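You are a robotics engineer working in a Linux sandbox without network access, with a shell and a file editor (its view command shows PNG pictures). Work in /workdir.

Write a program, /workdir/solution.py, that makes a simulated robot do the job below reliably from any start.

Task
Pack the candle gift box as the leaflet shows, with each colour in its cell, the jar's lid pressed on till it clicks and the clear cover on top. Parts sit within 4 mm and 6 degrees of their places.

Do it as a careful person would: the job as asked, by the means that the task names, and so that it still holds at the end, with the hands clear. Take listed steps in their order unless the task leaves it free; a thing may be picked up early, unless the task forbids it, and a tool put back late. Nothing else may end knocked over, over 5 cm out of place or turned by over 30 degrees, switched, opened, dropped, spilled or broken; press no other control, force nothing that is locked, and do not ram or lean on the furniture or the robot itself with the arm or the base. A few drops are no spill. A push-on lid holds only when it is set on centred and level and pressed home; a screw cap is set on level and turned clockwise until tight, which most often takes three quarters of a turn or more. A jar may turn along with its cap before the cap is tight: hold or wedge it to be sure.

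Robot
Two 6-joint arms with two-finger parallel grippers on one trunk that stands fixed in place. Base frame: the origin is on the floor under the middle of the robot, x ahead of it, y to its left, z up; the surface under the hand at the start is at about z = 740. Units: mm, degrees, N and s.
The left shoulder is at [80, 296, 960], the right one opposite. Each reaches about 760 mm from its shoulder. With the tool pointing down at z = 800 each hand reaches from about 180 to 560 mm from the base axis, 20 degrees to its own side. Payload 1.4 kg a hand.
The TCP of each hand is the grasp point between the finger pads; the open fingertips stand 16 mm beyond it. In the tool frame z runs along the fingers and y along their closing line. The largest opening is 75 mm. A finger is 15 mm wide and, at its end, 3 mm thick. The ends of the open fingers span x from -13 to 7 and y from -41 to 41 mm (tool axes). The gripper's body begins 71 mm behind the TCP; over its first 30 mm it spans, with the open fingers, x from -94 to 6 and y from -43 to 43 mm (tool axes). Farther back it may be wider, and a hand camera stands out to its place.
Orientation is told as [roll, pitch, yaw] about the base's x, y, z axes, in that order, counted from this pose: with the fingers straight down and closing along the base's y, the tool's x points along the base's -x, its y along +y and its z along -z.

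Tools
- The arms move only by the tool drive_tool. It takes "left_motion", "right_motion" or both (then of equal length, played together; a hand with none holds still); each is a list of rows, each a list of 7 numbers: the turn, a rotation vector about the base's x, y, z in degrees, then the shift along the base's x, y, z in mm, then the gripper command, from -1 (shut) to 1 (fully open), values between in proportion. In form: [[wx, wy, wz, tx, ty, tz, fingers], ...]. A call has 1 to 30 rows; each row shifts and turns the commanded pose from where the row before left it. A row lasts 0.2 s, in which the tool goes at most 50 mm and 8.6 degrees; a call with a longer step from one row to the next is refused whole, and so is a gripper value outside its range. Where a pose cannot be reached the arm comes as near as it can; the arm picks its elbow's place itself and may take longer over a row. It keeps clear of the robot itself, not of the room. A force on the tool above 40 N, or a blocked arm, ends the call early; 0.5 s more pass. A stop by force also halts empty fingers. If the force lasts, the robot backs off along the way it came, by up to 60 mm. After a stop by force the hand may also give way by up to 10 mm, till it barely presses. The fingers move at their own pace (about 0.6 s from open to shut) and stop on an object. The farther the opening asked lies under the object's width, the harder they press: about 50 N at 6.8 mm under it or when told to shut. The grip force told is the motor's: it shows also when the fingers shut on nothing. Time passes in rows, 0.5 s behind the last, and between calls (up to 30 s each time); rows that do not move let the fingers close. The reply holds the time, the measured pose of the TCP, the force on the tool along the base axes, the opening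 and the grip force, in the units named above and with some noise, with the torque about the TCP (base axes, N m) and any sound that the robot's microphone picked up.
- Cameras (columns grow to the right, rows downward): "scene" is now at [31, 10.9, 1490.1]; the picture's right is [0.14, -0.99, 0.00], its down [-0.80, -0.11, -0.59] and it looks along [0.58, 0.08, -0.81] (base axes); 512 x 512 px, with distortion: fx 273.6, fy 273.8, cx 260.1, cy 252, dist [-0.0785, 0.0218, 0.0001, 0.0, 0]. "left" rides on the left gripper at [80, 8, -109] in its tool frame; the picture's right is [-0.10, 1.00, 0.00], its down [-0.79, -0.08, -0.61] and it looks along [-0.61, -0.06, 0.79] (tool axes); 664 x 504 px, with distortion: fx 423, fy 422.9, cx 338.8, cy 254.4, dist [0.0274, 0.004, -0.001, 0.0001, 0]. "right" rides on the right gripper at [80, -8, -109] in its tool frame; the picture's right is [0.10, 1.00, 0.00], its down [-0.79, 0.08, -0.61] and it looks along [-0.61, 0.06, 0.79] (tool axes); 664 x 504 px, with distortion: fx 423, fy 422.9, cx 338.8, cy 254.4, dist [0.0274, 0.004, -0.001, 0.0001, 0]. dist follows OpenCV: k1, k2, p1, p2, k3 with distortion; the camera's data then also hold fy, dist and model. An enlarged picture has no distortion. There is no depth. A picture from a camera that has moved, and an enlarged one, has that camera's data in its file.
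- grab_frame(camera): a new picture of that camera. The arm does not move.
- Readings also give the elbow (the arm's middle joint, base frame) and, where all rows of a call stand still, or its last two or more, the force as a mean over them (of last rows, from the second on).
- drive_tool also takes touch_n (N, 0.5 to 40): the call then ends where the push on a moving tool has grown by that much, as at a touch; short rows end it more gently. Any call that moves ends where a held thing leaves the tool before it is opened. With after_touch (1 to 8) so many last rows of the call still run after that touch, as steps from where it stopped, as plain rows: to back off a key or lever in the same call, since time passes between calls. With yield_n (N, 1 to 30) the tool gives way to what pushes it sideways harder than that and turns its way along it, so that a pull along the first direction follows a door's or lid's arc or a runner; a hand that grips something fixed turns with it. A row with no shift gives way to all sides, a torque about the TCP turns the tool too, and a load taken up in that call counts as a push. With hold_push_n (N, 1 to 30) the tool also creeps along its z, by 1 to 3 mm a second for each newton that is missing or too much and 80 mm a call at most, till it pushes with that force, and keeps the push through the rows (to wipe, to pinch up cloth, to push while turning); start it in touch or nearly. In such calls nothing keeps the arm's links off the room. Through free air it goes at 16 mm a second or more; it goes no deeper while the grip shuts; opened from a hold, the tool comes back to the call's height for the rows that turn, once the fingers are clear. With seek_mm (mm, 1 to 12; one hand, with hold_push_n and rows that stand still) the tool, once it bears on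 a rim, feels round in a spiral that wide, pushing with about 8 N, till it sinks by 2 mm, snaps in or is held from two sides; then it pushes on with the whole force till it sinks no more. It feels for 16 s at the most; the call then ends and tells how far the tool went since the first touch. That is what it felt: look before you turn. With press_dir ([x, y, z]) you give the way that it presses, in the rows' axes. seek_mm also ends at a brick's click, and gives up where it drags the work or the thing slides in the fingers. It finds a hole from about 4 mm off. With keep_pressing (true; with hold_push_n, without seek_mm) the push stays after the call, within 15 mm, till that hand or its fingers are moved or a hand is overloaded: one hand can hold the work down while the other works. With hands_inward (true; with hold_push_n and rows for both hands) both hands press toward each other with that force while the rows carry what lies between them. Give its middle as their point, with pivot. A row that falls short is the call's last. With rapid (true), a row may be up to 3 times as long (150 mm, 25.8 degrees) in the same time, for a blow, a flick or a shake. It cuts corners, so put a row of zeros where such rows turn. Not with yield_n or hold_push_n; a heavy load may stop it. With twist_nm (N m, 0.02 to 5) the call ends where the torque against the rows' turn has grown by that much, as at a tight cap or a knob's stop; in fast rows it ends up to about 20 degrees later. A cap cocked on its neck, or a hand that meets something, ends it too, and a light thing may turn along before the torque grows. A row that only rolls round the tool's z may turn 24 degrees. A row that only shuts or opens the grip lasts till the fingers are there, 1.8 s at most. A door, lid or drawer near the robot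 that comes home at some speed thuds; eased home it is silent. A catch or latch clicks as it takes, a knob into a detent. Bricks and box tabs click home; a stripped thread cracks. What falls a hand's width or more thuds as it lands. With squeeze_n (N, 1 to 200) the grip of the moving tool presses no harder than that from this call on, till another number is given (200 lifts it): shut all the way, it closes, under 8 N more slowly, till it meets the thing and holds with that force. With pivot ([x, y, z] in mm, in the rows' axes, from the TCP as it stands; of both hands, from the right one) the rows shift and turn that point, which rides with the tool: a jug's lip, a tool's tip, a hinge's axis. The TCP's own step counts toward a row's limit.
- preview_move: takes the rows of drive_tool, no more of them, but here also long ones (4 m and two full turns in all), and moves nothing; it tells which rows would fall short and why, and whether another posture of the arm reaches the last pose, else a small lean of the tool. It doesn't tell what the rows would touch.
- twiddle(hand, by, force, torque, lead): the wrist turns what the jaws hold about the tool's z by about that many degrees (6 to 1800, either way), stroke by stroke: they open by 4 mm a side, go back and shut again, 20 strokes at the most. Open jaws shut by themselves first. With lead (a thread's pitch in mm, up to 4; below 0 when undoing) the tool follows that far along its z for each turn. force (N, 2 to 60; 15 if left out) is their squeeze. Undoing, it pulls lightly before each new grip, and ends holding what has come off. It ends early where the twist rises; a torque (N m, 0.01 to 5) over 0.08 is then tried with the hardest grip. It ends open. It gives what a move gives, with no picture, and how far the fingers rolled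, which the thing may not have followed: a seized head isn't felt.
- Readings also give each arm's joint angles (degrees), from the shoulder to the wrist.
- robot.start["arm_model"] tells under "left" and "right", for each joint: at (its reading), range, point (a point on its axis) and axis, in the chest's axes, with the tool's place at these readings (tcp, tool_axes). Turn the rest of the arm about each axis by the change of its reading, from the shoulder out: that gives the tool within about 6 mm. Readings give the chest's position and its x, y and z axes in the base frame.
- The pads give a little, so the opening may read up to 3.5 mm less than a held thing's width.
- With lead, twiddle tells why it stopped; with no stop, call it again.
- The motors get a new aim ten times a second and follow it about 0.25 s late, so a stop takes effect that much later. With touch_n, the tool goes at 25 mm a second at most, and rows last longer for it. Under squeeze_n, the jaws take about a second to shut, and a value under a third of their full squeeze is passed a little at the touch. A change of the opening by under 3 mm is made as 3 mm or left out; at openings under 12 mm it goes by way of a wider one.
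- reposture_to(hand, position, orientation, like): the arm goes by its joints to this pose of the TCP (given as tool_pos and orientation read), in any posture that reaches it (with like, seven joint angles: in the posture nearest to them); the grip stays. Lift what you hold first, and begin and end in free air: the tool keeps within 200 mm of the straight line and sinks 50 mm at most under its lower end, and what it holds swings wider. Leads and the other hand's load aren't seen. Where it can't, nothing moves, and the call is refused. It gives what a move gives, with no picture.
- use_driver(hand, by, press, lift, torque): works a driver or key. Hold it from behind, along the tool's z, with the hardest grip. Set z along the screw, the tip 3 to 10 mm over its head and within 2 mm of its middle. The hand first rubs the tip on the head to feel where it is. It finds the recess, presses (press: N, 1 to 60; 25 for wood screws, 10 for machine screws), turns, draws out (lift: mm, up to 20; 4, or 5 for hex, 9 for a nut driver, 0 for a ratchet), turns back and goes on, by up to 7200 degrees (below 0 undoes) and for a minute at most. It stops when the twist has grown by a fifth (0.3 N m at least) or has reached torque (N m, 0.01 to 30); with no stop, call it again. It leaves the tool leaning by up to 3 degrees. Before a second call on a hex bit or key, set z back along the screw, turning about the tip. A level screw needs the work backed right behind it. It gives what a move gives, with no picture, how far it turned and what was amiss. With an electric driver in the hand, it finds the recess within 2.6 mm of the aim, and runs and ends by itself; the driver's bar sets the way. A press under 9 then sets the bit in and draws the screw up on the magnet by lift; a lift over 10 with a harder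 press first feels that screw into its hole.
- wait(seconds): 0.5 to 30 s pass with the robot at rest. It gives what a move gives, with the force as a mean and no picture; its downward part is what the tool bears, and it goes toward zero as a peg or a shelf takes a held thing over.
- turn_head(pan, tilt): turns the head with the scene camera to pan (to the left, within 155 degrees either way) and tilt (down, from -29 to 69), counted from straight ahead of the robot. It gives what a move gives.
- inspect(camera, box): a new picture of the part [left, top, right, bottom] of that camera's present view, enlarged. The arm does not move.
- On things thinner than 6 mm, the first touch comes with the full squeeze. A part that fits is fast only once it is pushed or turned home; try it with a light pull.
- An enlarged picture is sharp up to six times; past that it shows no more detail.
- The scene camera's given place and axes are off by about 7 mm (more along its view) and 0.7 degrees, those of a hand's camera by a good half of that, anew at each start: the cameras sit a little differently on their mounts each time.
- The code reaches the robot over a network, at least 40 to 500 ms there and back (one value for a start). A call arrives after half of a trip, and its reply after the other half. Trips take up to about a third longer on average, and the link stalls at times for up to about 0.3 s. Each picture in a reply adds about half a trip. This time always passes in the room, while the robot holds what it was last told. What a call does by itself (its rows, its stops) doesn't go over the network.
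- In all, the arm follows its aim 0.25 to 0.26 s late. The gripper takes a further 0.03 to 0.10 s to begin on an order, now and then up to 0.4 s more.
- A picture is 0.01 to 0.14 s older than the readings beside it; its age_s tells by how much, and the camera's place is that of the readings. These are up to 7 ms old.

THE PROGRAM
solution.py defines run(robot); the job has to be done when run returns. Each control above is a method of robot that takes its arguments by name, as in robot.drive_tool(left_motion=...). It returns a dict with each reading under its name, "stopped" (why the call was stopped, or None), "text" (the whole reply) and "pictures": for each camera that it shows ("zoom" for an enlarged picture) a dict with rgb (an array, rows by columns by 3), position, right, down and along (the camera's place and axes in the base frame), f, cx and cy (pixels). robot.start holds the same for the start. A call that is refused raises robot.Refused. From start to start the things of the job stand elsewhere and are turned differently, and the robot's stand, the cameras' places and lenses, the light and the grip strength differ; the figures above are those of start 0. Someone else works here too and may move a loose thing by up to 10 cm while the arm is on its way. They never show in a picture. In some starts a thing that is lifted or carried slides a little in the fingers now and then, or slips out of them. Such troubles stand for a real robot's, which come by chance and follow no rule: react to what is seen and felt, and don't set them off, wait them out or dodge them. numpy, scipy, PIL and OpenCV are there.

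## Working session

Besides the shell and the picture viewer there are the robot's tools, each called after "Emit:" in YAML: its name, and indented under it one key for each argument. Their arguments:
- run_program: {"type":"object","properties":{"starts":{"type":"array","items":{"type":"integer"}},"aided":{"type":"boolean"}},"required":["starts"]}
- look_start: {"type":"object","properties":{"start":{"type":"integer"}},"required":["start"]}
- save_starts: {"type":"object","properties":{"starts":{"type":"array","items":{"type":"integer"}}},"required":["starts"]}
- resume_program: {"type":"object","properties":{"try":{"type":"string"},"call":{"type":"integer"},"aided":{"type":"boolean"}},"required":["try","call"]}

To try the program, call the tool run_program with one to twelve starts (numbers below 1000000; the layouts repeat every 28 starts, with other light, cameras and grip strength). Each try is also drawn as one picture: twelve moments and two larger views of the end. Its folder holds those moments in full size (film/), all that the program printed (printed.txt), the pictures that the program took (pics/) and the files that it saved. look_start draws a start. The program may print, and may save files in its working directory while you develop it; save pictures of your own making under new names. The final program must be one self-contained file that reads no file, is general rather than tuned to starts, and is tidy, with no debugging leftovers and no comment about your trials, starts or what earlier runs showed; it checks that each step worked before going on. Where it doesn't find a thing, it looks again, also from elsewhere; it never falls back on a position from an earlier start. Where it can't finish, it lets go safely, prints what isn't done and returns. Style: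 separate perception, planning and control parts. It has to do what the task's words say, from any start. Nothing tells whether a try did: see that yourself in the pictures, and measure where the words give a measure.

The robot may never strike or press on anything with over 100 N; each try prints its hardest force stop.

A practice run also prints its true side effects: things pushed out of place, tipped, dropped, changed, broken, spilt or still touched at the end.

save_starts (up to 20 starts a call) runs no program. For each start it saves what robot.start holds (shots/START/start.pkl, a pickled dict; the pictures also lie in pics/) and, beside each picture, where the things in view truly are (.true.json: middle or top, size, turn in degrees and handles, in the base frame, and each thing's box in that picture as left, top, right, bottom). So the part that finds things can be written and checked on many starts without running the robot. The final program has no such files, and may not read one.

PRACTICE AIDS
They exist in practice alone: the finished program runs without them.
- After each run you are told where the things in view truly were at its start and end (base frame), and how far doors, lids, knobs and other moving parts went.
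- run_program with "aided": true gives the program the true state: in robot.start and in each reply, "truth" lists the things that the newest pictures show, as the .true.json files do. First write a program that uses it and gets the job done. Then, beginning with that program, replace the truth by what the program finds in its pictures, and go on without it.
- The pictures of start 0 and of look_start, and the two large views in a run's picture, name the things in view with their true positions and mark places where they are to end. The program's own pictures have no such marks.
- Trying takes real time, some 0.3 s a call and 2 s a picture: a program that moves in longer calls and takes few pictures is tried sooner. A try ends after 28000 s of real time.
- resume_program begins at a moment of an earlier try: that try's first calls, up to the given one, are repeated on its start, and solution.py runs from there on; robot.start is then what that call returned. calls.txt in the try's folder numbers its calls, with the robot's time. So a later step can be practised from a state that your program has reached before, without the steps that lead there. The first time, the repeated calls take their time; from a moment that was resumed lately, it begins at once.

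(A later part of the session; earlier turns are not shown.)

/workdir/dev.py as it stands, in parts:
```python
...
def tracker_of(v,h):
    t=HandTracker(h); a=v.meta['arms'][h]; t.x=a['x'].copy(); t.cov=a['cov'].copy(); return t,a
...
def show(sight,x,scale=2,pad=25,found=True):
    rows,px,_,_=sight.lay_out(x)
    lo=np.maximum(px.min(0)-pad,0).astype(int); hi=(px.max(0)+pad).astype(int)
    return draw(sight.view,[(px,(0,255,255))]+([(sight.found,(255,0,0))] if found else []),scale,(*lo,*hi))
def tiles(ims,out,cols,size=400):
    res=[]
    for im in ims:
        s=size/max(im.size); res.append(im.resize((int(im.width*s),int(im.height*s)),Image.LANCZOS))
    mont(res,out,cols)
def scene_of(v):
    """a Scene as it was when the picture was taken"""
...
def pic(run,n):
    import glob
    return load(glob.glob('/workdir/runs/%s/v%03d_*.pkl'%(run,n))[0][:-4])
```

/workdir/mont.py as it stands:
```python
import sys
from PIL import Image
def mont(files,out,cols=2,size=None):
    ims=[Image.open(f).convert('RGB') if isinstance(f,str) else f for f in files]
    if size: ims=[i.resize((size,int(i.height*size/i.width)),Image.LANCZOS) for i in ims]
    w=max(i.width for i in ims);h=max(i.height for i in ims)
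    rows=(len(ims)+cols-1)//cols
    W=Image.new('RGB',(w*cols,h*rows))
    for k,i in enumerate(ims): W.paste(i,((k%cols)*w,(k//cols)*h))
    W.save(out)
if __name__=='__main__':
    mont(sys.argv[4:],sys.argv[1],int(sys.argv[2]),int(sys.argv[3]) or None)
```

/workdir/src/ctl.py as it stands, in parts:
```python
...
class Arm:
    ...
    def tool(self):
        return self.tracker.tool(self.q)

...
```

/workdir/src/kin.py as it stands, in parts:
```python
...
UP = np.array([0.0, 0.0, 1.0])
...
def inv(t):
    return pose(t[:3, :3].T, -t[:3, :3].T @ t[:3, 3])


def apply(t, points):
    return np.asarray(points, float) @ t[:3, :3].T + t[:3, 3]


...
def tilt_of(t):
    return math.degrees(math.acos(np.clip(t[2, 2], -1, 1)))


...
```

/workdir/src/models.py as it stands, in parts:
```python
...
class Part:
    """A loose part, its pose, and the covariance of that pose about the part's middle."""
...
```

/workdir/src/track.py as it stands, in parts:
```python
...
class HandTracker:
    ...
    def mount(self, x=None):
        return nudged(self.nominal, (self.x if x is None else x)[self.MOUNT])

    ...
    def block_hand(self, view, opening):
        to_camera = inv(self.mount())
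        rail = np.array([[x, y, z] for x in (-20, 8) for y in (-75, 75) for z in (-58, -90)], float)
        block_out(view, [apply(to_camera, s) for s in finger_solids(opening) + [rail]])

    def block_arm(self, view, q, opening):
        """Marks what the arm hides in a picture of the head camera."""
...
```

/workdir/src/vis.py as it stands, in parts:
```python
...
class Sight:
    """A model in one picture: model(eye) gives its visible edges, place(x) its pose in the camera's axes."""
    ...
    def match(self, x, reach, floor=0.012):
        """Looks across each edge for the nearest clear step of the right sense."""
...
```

```bash
cd /workdir; for s in 0 3; do echo == $s; grep -n "LEG" runs/018_start$s/log.txt | cut -c1-90 | head -30; done; grep -h "TEXT" runs/018_start*/log.txt | cut -c1-200 | sed 's/[0-9.-]\+/N/g' | sort | uniq -c | sort -rn | head -12
```

```text
== 0
40:LEG 42 short divider left cost 12 [476.35 248.04 766.03] -> [508.78  17.91 754.  ] [ 0.
80:LEG 124 short divider left cost 4 [476.51 215.05 765.9 ] -> [446.9   17.55 754.  ] [ 0.
123:LEG 180 long divider left cost 7 [476.83 182.16 765.41] -> [477.96 -10.62 754.  ] [ 0.
162:LEG 238 long divider left cost 4 [477.15 148.9  765.3 ] -> [477.29  47.34 754.  ] [ 0.
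210:LEG 300 long divider left cost 7 [474.8   48.59 775.47] -> [475.5   47.76 754.  ] [ 0.
249:LEG 352 long divider left cost 7 [475.59  47.62 774.84] -> [476.43  47.73 754.  ] [ 0.
286:LEG 406 long divider left cost 7 [475.61  48.95 774.94] -> [476.54  47.75 754.  ] [ 0.
330:LEG 456 long divider left cost 7 [475.    50.09 774.58] -> [476.02  49.23 754.  ] [ 0.
363:LEG 507 long divider left cost 7 [475.22  50.1  774.98] -> [476.04  49.53 754.  ] [ 0.
407:LEG 562 long divider left cost 7 [475.78  51.29 775.14] -> [476.59  50.2  754.  ] [ 0.
454:LEG 614 long divider left cost 7 [476.62  52.6  775.07] -> [477.43  51.98 754.  ] [ 0.
490:LEG 666 long divider left cost 8 [476.98  53.73 775.14] -> [477.84  52.13 754.  ] [ 0.
535:LEG 718 long divider left cost 8 [477.67  55.47 775.02] -> [478.56  53.95 754.  ] [ 0.
584:LEG 774 long divider left cost 8 [478.46  57.14 774.46] -> [479.57  55.42 754.  ] [ 0.
633:LEG 65 jar right cost 14 [ 399.54 -191.9   773.06] -> [479.23  28.32 754.  ] [ 0.4   0
655:LEG 869 lid right cost 13 [ 435.9  -357.61  757.05] -> [479.71  27.37 796.  ] [ 0.3  -
753:LEG 829 long divider left cost 16 [478.65  57.34 774.8 ] -> [479.86  57.23 754.  ] [ 0
819:LEG 1011 lid right cost 12 [ 444.95 -165.48  757.07] -> [478.96  26.08 796.  ] [ 0.29 
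== 3
40:LEG 39 short divider left cost 20 [487.32 159.63 766.34] -> [516.68 -38.01 754.  ] [ 0.
108:LEG 144 short divider left cost 8 [487.67 192.59 766.45] -> [454.78 -37.57 754.  ] [ 0
151:LEG 201 long divider left cost 12 [486.76 126.86 765.5 ] -> [485.43 -66.3  754.  ] [ 0
199:LEG 60 long divider right cost 8 [484.15 -68.06 775.43] -> [484.92 -66.33 754.  ] [ 0.
246:LEG 308 long divider right cost 8 [483.61 -68.57 775.06] -> [484.47 -67.27 754.  ] [ 0
289:LEG 364 long divider right cost 8 [483.5  -68.96 775.7 ] -> [484.16 -67.45 754.  ] [ 0
360:LEG 442 long divider right cost 8 [484.13 -68.7  775.27] -> [484.85 -67.73 754.  ] [ 0
406:LEG 490 long divider right cost 8 [484.97 -69.68 774.97] -> [485.9  -67.79 754.  ] [ 0
451:LEG 537 long divider right cost 8 [485.54 -69.7  775.09] -> [486.4  -68.14 754.  ] [ 0
498:LEG 584 long divider right cost 8 [485.48 -71.78 775.17] -> [486.35 -69.62 754.  ] [ 0
546:LEG 259 long divider left cost 8 [487.08  93.59 765.33] -> [485.69 -13.23 754.  ] [ 0.
583:LEG 631 long divider right cost 8 [484.9  -72.89 775.05] -> [485.75 -71.22 754.  ] [ 0
632:LEG 730 jar right cost 16 [ 439.35 -263.43  773.05] -> [485.71 -44.11 754.  ] [ 0.17  
658:LEG 770 lid right cost 9 [ 542.55 -416.67  757.03] -> [486.35 -43.68 796.  ] [ 0.17 -0
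723:LEG 864 long divider right cost 8 [484.73 -74.96 774.87] -> [485.81 -73.05 754.  ] [ 0
749:LEG 909 long divider right cost 8 [485.12 -75.31 774.94] -> [486.49 -73.64 754.  ] [ 0
775:LEG 950 long divider right cost 8 [485.94 -75.75 775.31] -> [487.31 -73.37 754.  ] [ 0
     57       TEXT stops so far: N, the hardest at N N
```

```bash
cd /workdir; sed -n 658,722p runs/018_start3/log.txt | cut -c1-170 | grep -v "step \[" ; ls runs/018_start3 runs/018_start3/pics 2>/dev/null | grep -i lid | grep png
```

```text
LEG 770 lid right cost 9 [ 542.55 -416.67  757.03] -> [486.35 -43.68 796.  ] [ 0.17 -0.03 -0.98]
   travel right lack -1.0 41
   sight v172 lid score 90 share 0.80 surprise 0.6 [-0.09 -0.01 -0.03 -2.5  -0.47  1.15]
      settle 0 [-0.11 -0.23  0.09  1.36 -0.44 -0.7 ]
   sight v173 lid score 72 share 0.63 surprise 0.3 [-0.01  0.06 -0.02 -0.31 -0.61 -0.48]
      settle 0 [-0.1  -0.05  0.05  0.04 -0.54  0.04]
   gripped 44.2 [-0.1  -0.03  0.05 -0.05 -0.44 -0.16]
   rise [ 0.08  0.55 -0.01 -1.47  0.53 33.92]
   travel right lack -1.0 35
   box v175 score 278 share 0.73 [-0.02 -0.14 -0.05]
   learn v174 True blur 5.0 score 530 share 0.65 surprise 1.6 [ 0.01  0.05  0.21 -0.21  0.33 -0.42]
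   load v174 v175 score 56 share 0.41 surprise 0.5 [ 0.4   0.79 -0.03  0.28 -0.11 -0.83 -0.    0.   -0.   -0.08 -0.17 -0.03]
      settle 2 [ 0.34 -0.58 -0.24  0.94 -0.43  1.35]
      settle 0 [ 0.1  -0.33  0.13  0.7   0.1   2.19]
   box v177 score 276 share 0.73 [-0.01 -0.   -0.01]
   learn v176 True blur 4.1 score 503 share 0.66 surprise 0.7 [-0.02 -0.01  0.02  0.11 -0.25 -0.46]
   load v176 v177 score 70 share 0.50 surprise 5.4 [  0.16 -12.38  -0.05   3.55   0.11   3.31   0.    -0.    -0.     0.03   0.21   0.01]
      settle 8 [-0.4   0.81  6.93 18.73  9.81  6.15]
   box v179 score 282 share 0.75 [ 0.   -0.15  0.01]
   learn v178 True blur 4.8 score 481 share 0.61 surprise 6.1 [ 0.27 -0.38 -0.09  1.63  0.33 -0.14]
   load v178 v179 score 84 share 0.59 surprise 4.7 [-0.45 11.12  0.11 -5.23  0.16 -0.42 -0.    0.01  0.    0.03  0.11  0.01]
      settle 8 [ 0.43 -0.76  0.01  0.74 -0.37  2.75]
   box v181 score 276 share 0.74 [ 0.01 -0.04 -0.09]
   learn v180 True blur 5.0 score 403 share 0.51 surprise 1.3 [-0.04  0.1  -0.02  0.3  -0.75 -0.52]
   load v180 v181 score 53 share 0.38 surprise 0.1 [ 0.33 -0.26 -0.05  0.09 -0.02 -0.29 -0.   -0.   -0.   -0.04 -0.06 -0.02]
      settle 8 [ 0.18 -0.28  0.1  -0.32 -0.41  0.91]
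   lower 2 [-0.1   0.15  0.09 -0.78 -0.33 -4.21] [1.8 0.9 3.1]
   press 8 [484.17 -44.62 827.17] [4.7 2.  9. ] 
   press 15 [484.22 -44.71 825.59] [-1.8 -1.1 12.4] 
   press 22 [483.89 -44.29 824.12] [-3.4 -2.1 19.2] 
   press 28 [478.97 -46.96 818.98] [-1.  -1.2 23.7] 
   press 33 [477.62 -47.14 815.61] [ 2.1  0.4 28.6] 
   rise [-0.24  0.36  0.02 -1.   -0.8  25.01]
   travel right lack -7.8 41
   box v182 score 429 share 0.80 [0.02 0.2  0.18]
SURVEY 13 box [485.59 -44.05] 0.43
   box v185 score 427 share 0.80 [-0.    0.01  0.01]
SURVEY 13 box [485.59 -44.05] 0.43
      long divider [ -1.78 -32.35   8.94] tilt 5.4 yaw -0.2 share 0.84
v172_r_lid_pick.png
v173_r_lid_pick.png
v174_r_lid_place.png
v175_sz_lid_place.png
v176_r_lid_place.png
v177_sz_lid_place.png
v178_r_lid_place.png
v179_sz_lid_place.png
v180_r_lid_place.png
v181_sz_lid_place.png
```

```bash
cd /workdir; cat src/vis.py | sed -n 1,268p
```

```text
from kin import *
def log(*a): pass  # DEV

# ---------------------------------------------------------------- perception: pictures and edge fitting

# How an edge shows: the weights of red, green and blue, and for a line half its width in mm.
RED, LIGHT, PINK, CARD, ORANGE, GREEN, BLUE, YELLOW, PALE, COOL, ANY, WIRE, TRIM = range(13)
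LOOKS = np.array([[1, 0, 0, 0], [0.33, 0.33, 0.33, 0], [1.5, -1.5, 0, 0], [0, 1.5, -1.5, 0], [1, 0, -1, 0],
                  [-0.7, 1.2, -0.6, 0], [-1.2, 0, 1.2, 0], [0.3, 0.8, -0.9, 0], [0, 1, 0, 0], [0, 0, 1, 0],
                  [0.45, 0.45, 0.45, 0], [0.4, 0.4, 0.4, 1.3], [0, 0.6, 0, 2.6]], np.float32)


class View:
    """One picture with its lens. Camera axes: x right, y down, z along the view."""

    def __init__(self, pic):
        self.rgb = np.ascontiguousarray(pic["rgb"])
        self.height, self.width = self.rgb.shape[:2]
        self.focal = np.array([pic["f"], pic.get("fy", pic["f"])], float)
        self.centre = np.array([pic["cx"], pic["cy"]], float)
        self.dist = np.array(pic.get("dist", np.zeros(5)), float)
        u, _, vt = np.linalg.svd(np.array([pic["right"], pic["down"], pic["along"]], float).T)
        self.told = pose(u @ vt, pic["position"])
        self.camera = self.told
        self.name = ""  # DEV
        self.blocked = np.zeros((self.height, self.width), bool)
        self.soft = cv2.GaussianBlur(self.rgb.astype(np.float32) / 255, (0, 0), 0.7)

    def project(self, points):
        xy = points[..., :2] / np.maximum(points[..., 2:], 1.0)
        r2 = np.minimum((xy ** 2).sum(-1, keepdims=True), 2.5)
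        k1, k2, p1, p2, _ = self.dist
        cross = 2 * xy[..., :1] * xy[..., 1:]
        bent = xy * (1 + k1 * r2 + k2 * r2 ** 2) + cross * [p1, p2] + (r2 + 2 * xy ** 2) * [p2, p1]
        return bent * self.focal + self.centre

    def rays(self, pixels):
        pixels = np.asarray(pixels, float)
        points = np.concatenate([(pixels - self.centre) / self.focal, np.ones(pixels.shape[:-1] + (1,))], -1)
        for _ in range(6):
            points[..., :2] += (pixels - self.project(points)) / self.focal
        return points

    def pixels_of(self, points):
        return self.project(apply(inv(self.camera), points))

    def on_level(self, pixels, z):
        """The points at the height z that these pixels show."""
        rays = self.rays(pixels) @ self.camera[:3, :3].T
        return self.camera[:3, 3] + rays * (z - self.camera[2, 3]) / np.minimum(rays[..., 2:], -1e-3)

    def inside(self, pixels, margin=3):
        return ((pixels >= margin) & (pixels <= [self.width - 1 - margin, self.height - 1 - margin])).all(-1)

    def free(self, pixels, margin=3):
        ok = self.inside(pixels, margin)
        at = np.rint(pixels[ok]).astype(int)
        ok[ok] = ~self.blocked[at[:, 1], at[:, 0]]
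        return ok


def take_picture(robot, camera, box=None):
    if box is None:
        return View(robot.grab_frame(camera=camera)["pictures"][camera])
    return View(robot.inspect(camera=camera, box=[int(v) for v in box])["pictures"]["zoom"])


def sample(image, pixels):
    shape = pixels.shape[:-1]
    if not pixels.size:
        return np.zeros(shape + image.shape[2:], np.float32)
    flat = pixels.reshape(shape[0], -1, 2).astype(np.float32)
    return cv2.remap(image, flat, None, cv2.INTER_LINEAR, borderMode=cv2.BORDER_REPLICATE).reshape(shape + image.shape[2:])


def saturation(colours):
    return np.ptp(colours, axis=-1) / (colours.max(-1) + 0.03)


class Edges:
    """Points on a model's edges: place, direction, the side on which a channel is higher, that channel."""

    def __init__(self, rows=None):
        self.rows = np.zeros((0, 10)) if rows is None else rows

    def add(self, points, along, high, kind):
        points = np.reshape(points, (-1, 3))
        parts = [np.broadcast_to(np.asarray(v, float), points.shape) for v in (points, along, high)]
        self.rows = np.vstack([self.rows, np.hstack(parts + [np.full((len(points), 1), kind)])])
        return self

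    def line(self, a, b, high, kind, step=4.0):
        a, b = np.asarray(a, float), np.asarray(b, float)
        n = max(1, int(norm(b - a) / step))
        return self.add(a + np.outer((np.arange(n) + 0.5) / n, b - a), unit(b - a), high, kind)

    def ring(self, radius, z, high, kind, keep=None, step=2.5):
        """A level circle; high counts outward and upward, and keep(outward directions) picks its points."""
        angles = np.linspace(0, 2 * math.pi, max(12, int(2 * math.pi * radius / step)), endpoint=False)
        out = np.stack([np.cos(angles), np.sin(angles), 0 * angles], 1)
        out = out if keep is None else out[keep(out)]
        return self.add(out * radius + UP * z, out[:, [1, 0, 2]] * [-1, 1, 0], out * high[0] + UP * high[1], kind)

    def outline(self, eye, profile, kind, sense=1, step=2.5):
        """The outline of a convex round body (radius, z from the foot up); sense 1: the channel is higher inside."""
        profile = np.asarray(profile, float)
        faces = [(0.0, -1.0)] + [unit([b[1] - a[1], a[0] - b[0]]) for a, b in zip(profile, profile[1:])] + [(0.0, 1.0)]
        for (radius, z), below, above in zip(profile, faces, faces[1:]):
            def facing(out, face):
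                return (out @ eye - radius) * face[0] + (eye[2] - z) * face[1]
            self.ring(radius, z, -sense * unit(np.add(below, above)), kind,
                      lambda out: facing(out, below) * facing(out, above) < 0, step)
        for a, b, face in zip(profile, profile[1:], faces[1:]):
            cosine = (a[0] - face[1] * (eye[2] - a[1]) / face[0]) / max(norm(eye[:2]), 1e-6)
            for side in (1, -1) if abs(cosine) < 1 else ():
                out = axis_rot(2, math.degrees(math.atan2(eye[1], eye[0]) + side * math.acos(cosine)))[:, 0]
                self.line(out * a[0] + UP * a[1], out * b[0] + UP * b[1], -sense * (out * face[0] + UP * face[1]), kind, step)
        return self

    def ball(self, eye, centre, radius, kind, count=20):
        toward = unit(eye - centre)
        first = unit(np.cross(toward, [0.3, 0.5, 0.8]))
        angles = np.linspace(0, 2 * math.pi, count, endpoint=False)[:, None]
        out = np.cos(angles) * first + np.sin(angles) * np.cross(toward, first)
        return self.add(centre + radius * out, np.cross(toward, out), -out, kind)

    def without_hidden(self, eye, blocks, into=np.eye(4)):
        """Drops the points behind any block (low corner, high corner); `into` leads to the blocks' frame."""
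        if not len(blocks) or not len(self.rows):
            return self
        blocks, eye = np.asarray(blocks, float), apply(into, eye)
        ray = apply(into, self.rows[:, :3])[:, None] - eye
        ray = np.where(np.abs(ray) < 1e-9, 1e-9, ray)
        a, b = (blocks[:, 0] + 0.02 - eye) / ray, (blocks[:, 1] - 0.02 - eye) / ray
        enter, leave = np.minimum(a, b).max(-1), np.maximum(a, b).min(-1)
        return Edges(self.rows[~((enter < leave) & (enter < 1) & (leave > 0)).any(1)])


class Sight:
    """A model in one picture: model(eye) gives its visible edges, place(x) its pose in the camera's axes."""

    def __init__(self, view, model, place, sigma=1.0):
        self.view, self.model, self.place, self.sigma = view, model, place, sigma

    def lay_out(self, x):
        t = self.place(x)
        rows = self.model(inv(t)[:3, 3]).rows
        points = apply(t, rows[:, :3])
        pixels = self.view.project(points)
        along = self.view.project(points + 0.2 * rows[:, 3:6] @ t[:3, :3].T) - pixels
        high = self.view.project(points + 0.2 * rows[:, 6:9] @ t[:3, :3].T) - pixels
        along /= np.maximum(np.linalg.norm(along, axis=1, keepdims=True), 1e-9)
        across = along[:, ::-1] * [1, -1]
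        across *= np.where((across * high).sum(1) < 0, -1.0, 1.0)[:, None]
        keep = (points[:, 2] > 20) & self.view.free(pixels)
        self.scale = self.view.focal[0] / points[keep, 2]
        self.seen = keep.mean() if len(keep) else 0.0
        return rows[keep], pixels[keep], along[keep], across[keep]

    def response(self, kinds, pixels, along, across, offsets):
        """How much the picture looks like each edge at these offsets across it."""
        grid = (pixels[:, None, None] + offsets[:, None, None] * across[:, None, None]
                + np.arange(-2, 3)[:, None] * along[:, None, None])
        profile = sample(self.view.soft, grid).mean(2)
        looks = LOOKS[kinds]
        step = (profile[:, 2:] - profile[:, :-2]) * looks[:, None, :3]
        result = np.where((kinds == ANY)[:, None], np.linalg.norm(step, axis=2), step.sum(2))
        for kind in (WIRE, TRIM):
            line = kinds == kind
            if line.any():
                aside = (np.maximum(LOOKS[kind, 3] * self.scale, 1.8)[:, None] * across)[line, None, None]
                one, two = ((sample(self.view.soft, grid[line] + s * aside).mean(2) - profile[line]) * LOOKS[kind, :3]
                            for s in (1, -1))
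                depth = np.minimum(one, two).max(2)
                if kind == WIRE:
                    depth = np.sqrt(np.maximum((one * two).sum(2), 0)) * np.exp(-(saturation(profile[line]) / 0.4) ** 2)
                result[line] = depth[:, 1:-1]
        return result

    def match(self, x, reach, floor=0.012):
        """Looks across each edge for the nearest clear step of the right sense."""
        rows, pixels, along, across = self.lay_out(x)
        self.tried = len(rows)
        offsets = np.arange(-reach - 1.5, reach + 1.6, 0.5)
        slope = self.response(rows[:, 9].astype(int), pixels, along, across, offsets)
        left, mid, right = slope[:, :-2], slope[:, 1:-1], slope[:, 2:]
        peak = (mid >= left) & (mid > right) & (mid > floor)
        merit = peak * np.sqrt(np.maximum(mid, 0)) * np.exp(-0.7 * (offsets[2:-2] / reach) ** 2)
        i, j = np.arange(len(rows)), merit.argmax(1) if len(rows) else np.zeros(0, int)
        shift = offsets[2:-2][j] + 0.25 * (left - right)[i, j] / np.minimum((left - 2 * mid + right)[i, j], -1e-9)
        found = pixels + np.clip(shift, -reach - 1, reach + 1)[:, None] * across
        good = (merit[i, j] > 0) & self.view.free(found)
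        self.points, self.found, self.across = rows[good, :3], found[good], across[good]
        self.weight = np.minimum(mid[i, j][good] / (3 * floor), 1.0)

    def residual(self, x):
        return ((self.view.project(apply(self.place(x), self.points)) - self.found) * self.across).sum(1)


class Fit:
    """The unknowns, what the pictures tell of them, and how many edge points (and what share) agree."""

    def __init__(self, x, info, prior, score, tried):
        self.x, self.info, self.score = x, info, score
        self.cov = np.linalg.inv(info + prior)
        self.surprise = float(x @ prior @ x)
        self.share = score / max(tried, 1)


def fit_edges(sights, start, spread, reaches=(8, 4, 2.5, 2)):
    """Moves the unknowns x till the models' edges lie on the pictures'; spread is the prior's."""
    x = np.array(start, float)
    spread = np.asarray(spread, float)
    prior = np.diag(spread ** -2.0) if spread.ndim == 1 else np.linalg.inv(spread)

    def residual(at):
        return np.concatenate([s.residual(at) for s in sights])

    for reach in reaches:
        for s in sights:
            s.match(x, reach)
        strength = np.concatenate([s.weight for s in sights])
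        base = np.concatenate([s.weight / s.sigma ** 2 for s in sights])
        r = residual(x)
        slope = np.stack([(residual(x + 0.01 * e) - r) / 0.01 for e in np.eye(len(x))], 1)
        for scale in (0.6, 0.35, 0.25, 0.25):
            w = base / (1 + (r / (scale * reach)) ** 2) ** 2
            info = slope.T @ (slope * w[:, None])
            step = -np.linalg.solve(info + prior, slope.T @ (w * r) + prior @ x)
            x, r = x + step, r + slope @ step
    return Fit(x, info, prior, float((strength * np.exp(-0.5 * (r / 0.6) ** 2)).sum()), sum(s.tried for s in sights))


def best_shifts(sight, x, reach, count=4, turns=(0.0,)):
    """Turns of the camera (rotation vectors) that bring the model's outline onto the picture's."""
    view = sight.view
    rows, pixels, _, across = sight.lay_out(x)
    rows, pixels, across = (v[rows[:, 9] < ANY] for v in (rows, pixels, across))
    if len(rows) < 8:
        return []
    stride = max(1, int(reach / 20))
    steps = np.arange(-reach, reach + 1, stride)
    pad = int(reach + 60)
    slopes = {}
    for kind in np.unique(rows[:, 9]).astype(int):
        soft = cv2.GaussianBlur(view.soft @ LOOKS[kind, :3], (0, 0), 0.8 * stride)
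        g = np.dstack([cv2.Sobel(soft, cv2.CV_32F, 1, 0), cv2.Sobel(soft, cv2.CV_32F, 0, 1)]) / 8
        g /= np.linalg.norm(g, axis=2, keepdims=True) + 0.02 / stride
        g[view.blocked] = 0
        slopes[kind] = np.pad(g, ((pad, pad), (pad, pad), (0, 0)))
    middle = pixels.mean(0)
    found = []
    for turn in turns:
        spin = axis_rot(2, turn)[:2, :2]
        at = np.rint((pixels - middle) @ spin.T + middle).astype(int) + pad + steps[0]
        total = np.zeros((len(steps), len(steps)), np.float32)
        span = len(steps) * stride
        for (u, v), n, kind in list(zip(at, (across @ spin.T).astype(np.float32), rows[:, 9]))[::1 + len(rows) // 250]:
            patch = slopes[int(kind)][max(v, 0):v + span:stride, max(u, 0):u + span:stride]
            if patch.shape[:2] == total.shape:
                total += np.maximum(patch @ n, 0) ** 3
        for v, u in zip(*np.nonzero(total >= cv2.dilate(total, np.ones((5, 5))))):
            found.append((total[v, u], turn, steps[u], steps[v]))
    result = []
    for _, turn, du, dv in sorted(found, reverse=True)[:count]:
        before, after = (unit(r) for r in view.rays([middle, middle + [du, dv]]))
        result.append(log_rot(exp_rot(np.degrees(np.cross(before, after))) @ exp_rot(before * turn)))
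    return result
```

```bash
cd /workdir; python3 - <<'E'
from dev import *
ims=[Image.open(f) for f in sorted(glob.glob('runs/018_start3/v1[78]*lid*.png'))]
tiles(ims,'/tmp/m.png',4,480)
E
```

```text
(no output)
```

View /tmp/m.png

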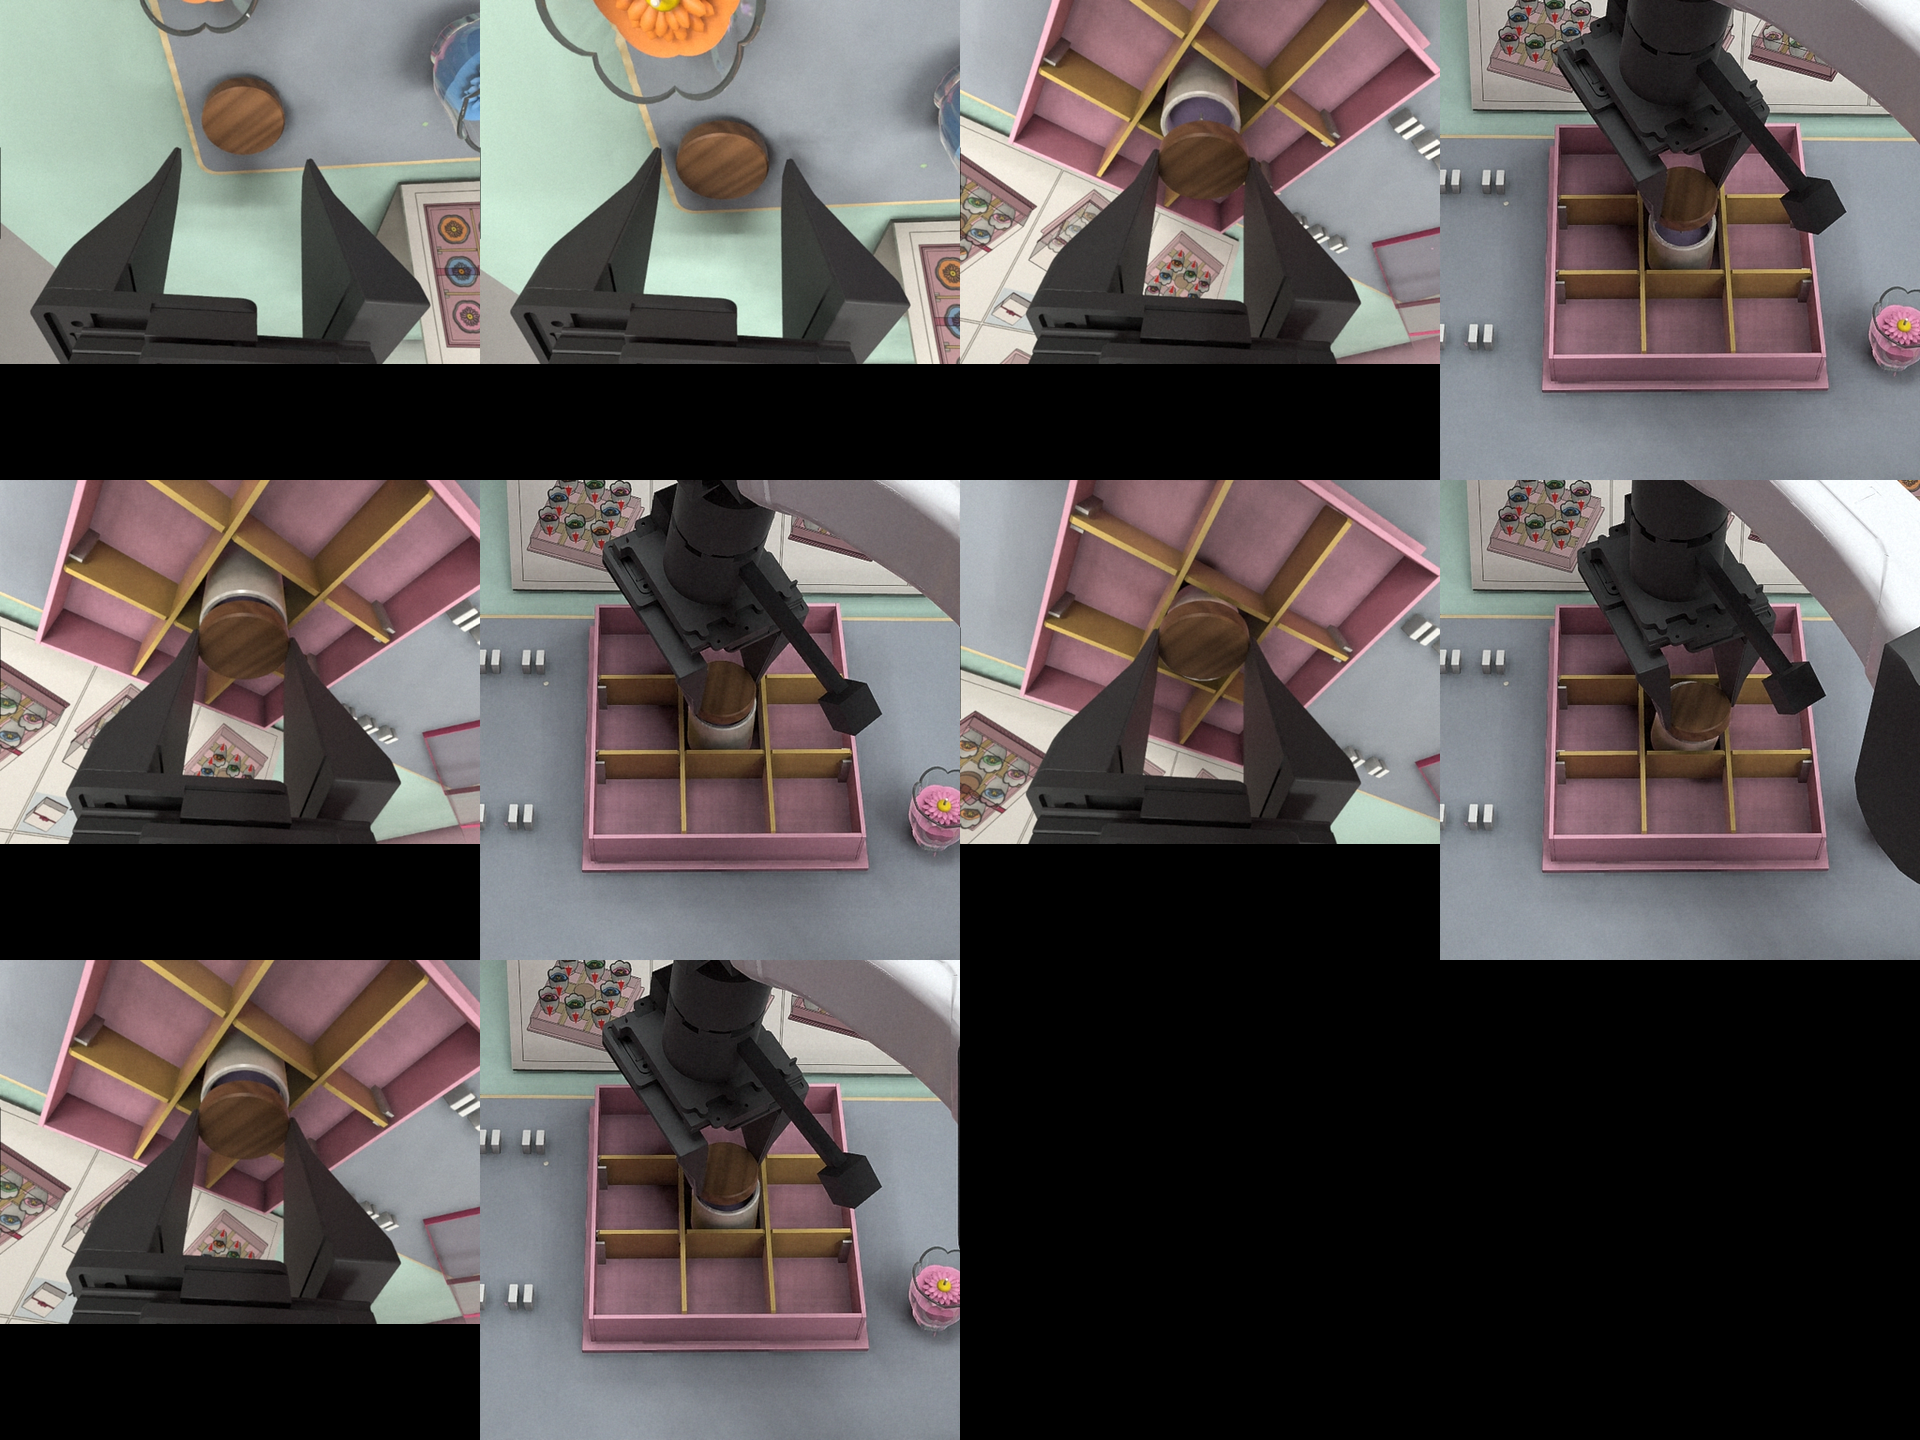

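```bash
cd /workdir; cat > /tmp/l1.py <<'E'
import sys; sys.path.insert(0,'/workdir')
from dev import *
from close import *
run=sys.argv[1]; ims=[]
for n in map(int,sys.argv[2:]):
    c,f=pic(run,n),pic(run,n+1); h=c.meta['cam']
    nxt=pic(run,n+2)
    t,a=tracker_of(nxt,h); a0=c.meta['arms'][h]; q=a0['q']
    sc=scene_of(f); held=a0['load'][2]; tool=t.tool(q)
    t.block_hand(c,a0['opening']); t.block_arm(f,q,a0['opening'])
    part=Part('lid',None)
    s1=Sight(c,part.edges,lambda x:inv(t.mount())@held,2.5); s1.match(None,3)
    s2=Sight(f,part.edges,lambda x:inv(f.camera)@tool@held); s2.match(None,3)
    ims+=[show(s1,None,4,20),show(s2,None,5,20)]
    L=tool@held
    print(n,'lid est middle',apply(L,UP*8),'tilt %.1f'%tilt_of(L),'box',sc.box[:3,3])
    for tr in f.meta['truth']:
        if any(k in tr['name'] for k in ('lid','jar','box')): print('   ',{k:v for k,v in tr.items() if k not in('box','boxes')})
tiles(ims,'/tmp/m.png',4,450)
E
python3 /tmp/l1.py 018_start3 174 176 180
```

```text
174 lid est middle [483.42 -43.28 831.56] tilt 0.6 box [485.72 -44.09 749.  ]
    {'name': 'white jar candle', 'centre': [484.0, -41.0, 778.0], 'size': [46.0, 46.0, 48.0], 'yaw': -49.0, 'tilt': 0, 'foot_top_z': [754.0, 802.0]}
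    {'name': 'clear box cover', 'centre': [481.0, 360.0, 794.0], 'size': [188.0, 200.0, 90.0], 'yaw': 157.0, 'tilt': 0, 'foot_top_z': [749.0, 839.0], 'handles': [[481.0, 360.0, 830.0]]}
    {'name': 'wooden jar lid', 'centre': [481.0, -40.0, 830.0], 'size': [46.0, 46.0, 16.0], 'yaw': 173.0, 'tilt': 1, 'foot_top_z': [822.0, 839.0]}
    {'name': 'shallow pink gift box', 'centre': [483.0, -41.0, 768.0], 'size': [192.0, 204.0, 39.0], 'yaw': -89.0, 'tilt': 0, 'foot_top_z': [749.0, 788.0]}
176 lid est middle [485.91 -44.04 812.06] tilt 0.3 box [485.58 -44.14 749.  ]
    {'name': 'white jar candle', 'centre': [484.0, -41.0, 778.0], 'size': [46.0, 46.0, 48.0], 'yaw': -49.0, 'tilt': 0, 'foot_top_z': [754.0, 802.0]}
    {'name': 'clear box cover', 'centre': [481.0, 360.0, 794.0], 'size': [188.0, 200.0, 90.0], 'yaw': 157.0, 'tilt': 0, 'foot_top_z': [749.0, 839.0], 'handles': [[481.0, 360.0, 830.0]]}
    {'name': 'wooden jar lid', 'centre': [485.0, -40.0, 810.0], 'size': [46.0, 46.0, 16.0], 'yaw': 172.0, 'tilt': 0, 'foot_top_z': [801.0, 818.0]}
    {'name': 'shallow pink gift box', 'centre': [483.0, -41.0, 768.0], 'size': [192.0, 204.0, 39.0], 'yaw': -89.0, 'tilt': 0, 'foot_top_z': [749.0, 788.0]}
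180 lid est middle [485.36 -43.46 811.15] tilt 0.9 box [485.43 -44.14 749.  ]
    {'name': 'white jar candle', 'centre': [479.0, -43.0, 778.0], 'size': [46.0, 46.0, 48.0], 'yaw': -52.0, 'tilt': 0, 'foot_top_z': [754.0, 802.0]}
    {'name': 'clear box cover', 'centre': [481.0, 360.0, 794.0], 'size': [188.0, 200.0, 90.0], 'yaw': 157.0, 'tilt': 0, 'foot_top_z': [749.0, 839.0], 'handles': [[481.0, 360.0, 830.0]]}
    {'name': 'wooden jar lid', 'centre': [483.0, -42.0, 810.0], 'size': [46.0, 46.0, 16.0], 'yaw': 172.0, 'tilt': 2, 'foot_top_z': [802.0, 819.0]}
    {'name': 'shallow pink gift box', 'centre': [483.0, -41.0, 768.0], 'size': [192.0, 204.0, 39.0], 'yaw': -89.0, 'tilt': 0, 'foot_top_z': [749.0, 788.0]}
```

View /tmp/m.png

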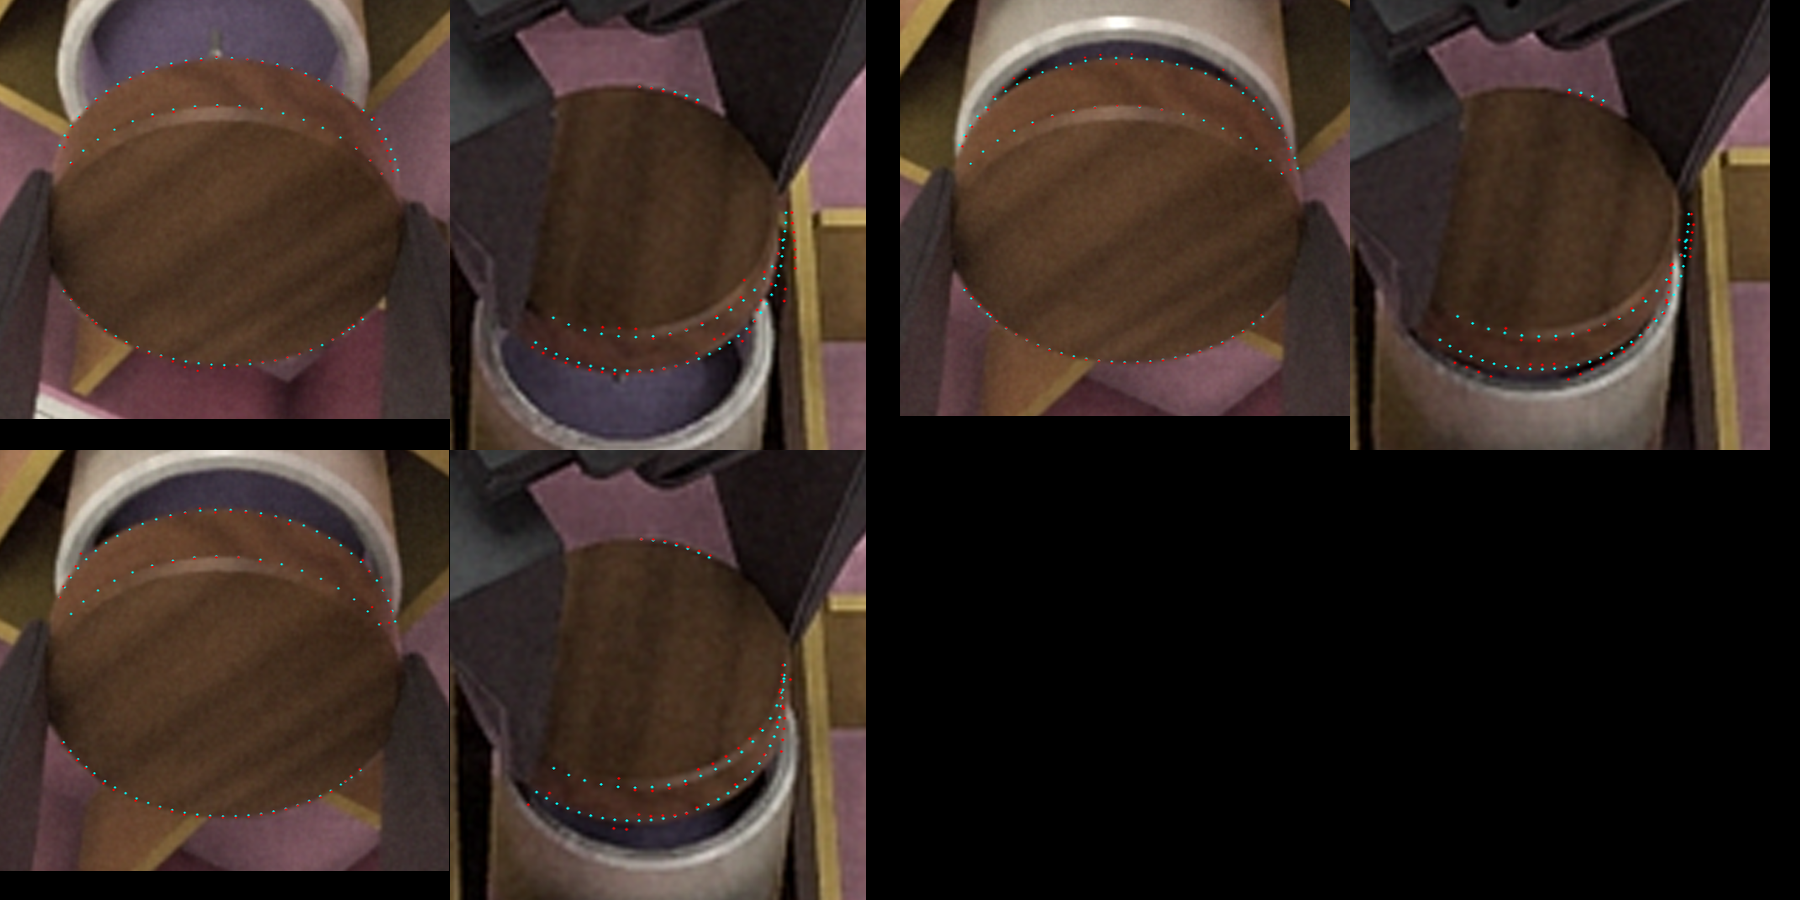

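```bash
cd /workdir; grep -n "def nudged" -A8 src/kin.py; grep -n "^def \|^class " src/kin.py src/track.py; sed -n 1,127p src/track.py
```

```text
57:def nudged(t, six):
58-    """The pose turned about its own origin and shifted, both in the outer axes."""
59-    return pose(exp_rot(six[:3]) @ t[:3, :3], t[:3, 3] + six[3:6])
60-
61-
62-def gap(target, now):
63-    """Turn (degrees) and shift (mm) that lead from one pose to another."""
64-    return np.r_[log_rot(target[:3, :3] @ now[:3, :3].T), target[:3, 3] - now[:3, 3]]
65-
src/kin.py:17:def axis_rot(axis, degrees):
src/kin.py:29:def exp_rot(degrees):
src/kin.py:33:def log_rot(m):
src/kin.py:37:def pose(rot=None, pos=(0.0, 0.0, 0.0)):
src/kin.py:45:def inv(t):
src/kin.py:49:def apply(t, points):
src/kin.py:53:def shifted(t, by):
src/kin.py:57:def nudged(t, six):
src/kin.py:62:def gap(target, now):
src/kin.py:67:def unit(v):
src/kin.py:72:def norm(v):
src/kin.py:76:def wrap(degrees, period=360.0):
src/kin.py:80:def yaw_of(t):
src/kin.py:84:def tilt_of(t):
src/kin.py:88:def told_pose(position, orientation):
src/kin.py:92:def tool_rot(yaw, lean=0.0, side=0.0):
src/kin.py:105:def arm_root(hand):
src/kin.py:109:def arm_chain(hand, q):
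src/kin.py:127:def forward(hand, q):
src/kin.py:131:def inverse(hand, t):
src/kin.py:152:def joint_room(q):
src/kin.py:157:def pose_slopes(locate, q):
src/track.py:6:def camera_mount(hand):
src/track.py:13:class HandTracker:
from models import *

# ---------------------------------------------------------------- perception: where a hand truly is


def camera_mount(hand):
    s = SIDE[hand]
    axes = np.array([[-0.0975 * s, -0.787, -0.6092], [0.9952, -0.077 * s, -0.0597 * s], [0.0, -0.6121, 0.7908]])
    u, _, vt = np.linalg.svd(axes)
    return pose(u @ vt, (80.0, 7.8 * s, -109.2))


class HandTracker:
    """Kalman filter for what separates a hand's true pose from its readings.

    State: joint offsets, a shift of the whole arm, the camera's error on its mount, and the
    joints' momentary slack, which is forgotten as the arm moves on.
    """

    OFFSETS, SHIFT, MOUNT, SLACK = slice(0, 6), slice(6, 9), slice(9, 15), slice(15, 21)
    SLACK_SPREAD = np.array([0.1, 0.15, 0.15, 0.2, 0.15, 0.15])

    def __init__(self, hand):
        self.hand = hand
        self.nominal = camera_mount(hand)
        self.x = np.zeros(21)
        spread = np.r_[1.1, 1.3, 1.0, 4.0, 3.0, 2.5, 13.0, 13.0, 8.0, 0.4, 0.4, 0.4, 3.5, 2.5, 4.5, self.SLACK_SPREAD]
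        # The offsets turn the hand much but shift it little in the middle of its work.
        usual = inverse(hand, pose(tool_rot(0), (400.0, 220.0 * SIDE[hand], 850.0)))[0]
        link = np.eye(21)
        link[self.SHIFT, self.OFFSETS] = -(forward(hand, usual + np.eye(6))[:, :3, 3] - forward(hand, usual)[:3, 3]).T
        self.cov = link @ np.diag(spread ** 2) @ link.T

    def tool(self, q, x=None):
        x = self.x if x is None else x
        t = forward(self.hand, np.asarray(q) + x[self.OFFSETS] + x[self.SLACK])
        t[..., :3, 3] += x[self.SHIFT]
        return t

    def chain(self, q):
        t, points = arm_chain(self.hand, np.asarray(q) + self.x[self.OFFSETS] + self.x[self.SLACK])
        t[..., :3, 3] += self.x[self.SHIFT]
        return t, points + self.x[self.SHIFT]

    def mount(self, x=None):
        return nudged(self.nominal, (self.x if x is None else x)[self.MOUNT])

    def camera(self, q, x=None):
        return self.tool(q, x) @ self.mount(x)

    def solve(self, tools):
        """The readings at which the hand truly has these poses, and the room left to the limits."""
        tools = np.array(tools, float)
        tools[..., :3, 3] -= self.x[self.SHIFT]
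        q, stretch = inverse(self.hand, tools)
        q = q - self.x[self.OFFSETS] - self.x[self.SLACK]
        return q, np.minimum(stretch, joint_room(q))

    def moved(self, degrees):
        keep = math.exp(-degrees / 25.0)
        self.x[self.SLACK] *= keep
        self.cov[self.SLACK] *= keep
        self.cov[:, self.SLACK] *= keep
        self.cov[self.SLACK, self.SLACK] += np.diag(self.SLACK_SPREAD ** 2 * (1 - keep ** 2))

    def linearised(self, locate):
        """The pose locate(state), its slope over the state, and its covariance."""
        now = locate(self.x)
        slope = np.stack([gap(locate(self.x + 0.01 * e), now) / 0.01 for e in np.eye(len(self.x))], 1)
        return now, slope, slope @ self.cov @ slope.T + np.diag([1e-4] * 3 + [1e-3] * 3)

    def absorb(self, slope, spread, fit):
        inverse_spread = np.linalg.inv(spread)
        gain = self.cov @ slope.T @ inverse_spread
        self.x = self.x + gain @ fit.x
        self.cov = self.cov - gain @ (spread - np.linalg.inv(inverse_spread + fit.info)) @ gain.T
        self.cov = (self.cov + self.cov.T) / 2

    def learn_mount(self, view, opening):
        """Finds the camera's place on the hand from the outline of the open fingers."""
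        now, slope, spread = self.linearised(self.mount)
        sight = Sight(view, lambda eye: finger_edges(opening), lambda x: inv(nudged(now, x)), 1.5)
        starts = [np.r_[0, 0, 0, now[:3, :3] @ np.cross(np.radians(w), [0, 0, -150])]
                  for w in best_shifts(sight, np.zeros(6), 30, 3)]
        fits = [fit_edges([sight], x, spread, (16, 10, 6, 3, 2, 2)) for x in starts]
        fit = max(fits, key=lambda f: f.score, default=None)
        if fit is None or fit.share < 0.6:
            return False
        self.absorb(slope, spread, fit)
        return True

    def block_hand(self, view, opening):
        to_camera = inv(self.mount())
        rail = np.array([[x, y, z] for x in (-20, 8) for y in (-75, 75) for z in (-58, -90)], float)
        block_out(view, [apply(to_camera, s) for s in finger_solids(opening) + [rail]])

    def block_arm(self, view, q, opening):
        """Marks what the arm hides in a picture of the head camera."""
        tool, joints = self.chain(q)
        ball = np.vstack([axis_rot(2, np.arange(0, 360, 45))[:, :, 0] * r + UP * z for r, z in ((0.7, -0.7), (1, 0), (0.7, 0.7))])
        body = np.array([[x, y, z] for x in (-94, 6) for y in (-48, 48) for z in (-56, -125)], float)
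        rail = np.array([[x, y, z] for x in (-90, 6) for y in (-opening / 2 - 30, opening / 2 + 30) for z in (-56, -80)], float)
        lens = apply(self.mount(), (0, 0, -10))
        pieces = finger_solids(opening) + [body, rail, lens + 20 * ball, np.vstack([lens + 8 * ball, (-20, 0, -140) + 8 * ball])]
        wrist = np.vstack([apply(tool, (-44, 0, -110)), joints[::-1]])
        links = [np.vstack([a + 52 * ball, b + 52 * ball]) for a, b in zip(wrist, wrist[1:4])]
        block_out(view, [apply(inv(view.camera), s) for s in [apply(tool, piece) for piece in pieces] + links], 3)

    def learn_pose(self, view, q, things):
        """Corrects the state from known things (model, pose) in a picture taken at the readings q."""
        now, slope, spread = self.linearised(lambda x: self.camera(q, x))
        sights = [Sight(view, model, lambda x, t=t: inv(nudged(now, x)) @ t, 1.6) for model, t in things]
        lever = np.hstack([np.cross(np.eye(3), 200 * now[:3, 2]).T * math.pi / 180, np.eye(3)])
        blur = math.sqrt(np.trace(lever @ spread @ lever.T)) * view.focal[0] / 200
        fit = fit_edges(sights, np.zeros(6), spread, (6, 4, 2.5, 2, 2))
        if blur > 4 or fit.share < 0.5:
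            turns = (-6, -3, 0, 3, 6) if blur > 15 else (0,)
            starts = best_shifts(sights[0], np.zeros(6), int(np.clip(2.5 * blur, 20, 130)), 8 if blur > 15 else 3, turns)
            reaches = (20, 12, 8, 5, 3, 2, 2) if blur > 15 else (12, 8, 5, 3, 2, 2)
            fits = [fit_edges(sights, np.r_[-now[:3, :3] @ w, 0, 0, 0], spread, reaches) for w in starts]
            fit = max(fits + [fit], key=lambda f: f.score - f.surprise)
        good = fit.score > 35 and fit.share > (0.55 if blur > 15 else 0.35) and fit.surprise < 60
        log("   learn", view.name, good, "blur %.1f score %.0f share %.2f surprise %.1f" % (blur, fit.score, fit.share, fit.surprise), fit.x)
        if good:
            self.absorb(slope, spread, fit)
        view.camera = self.camera(q)
        return good
```

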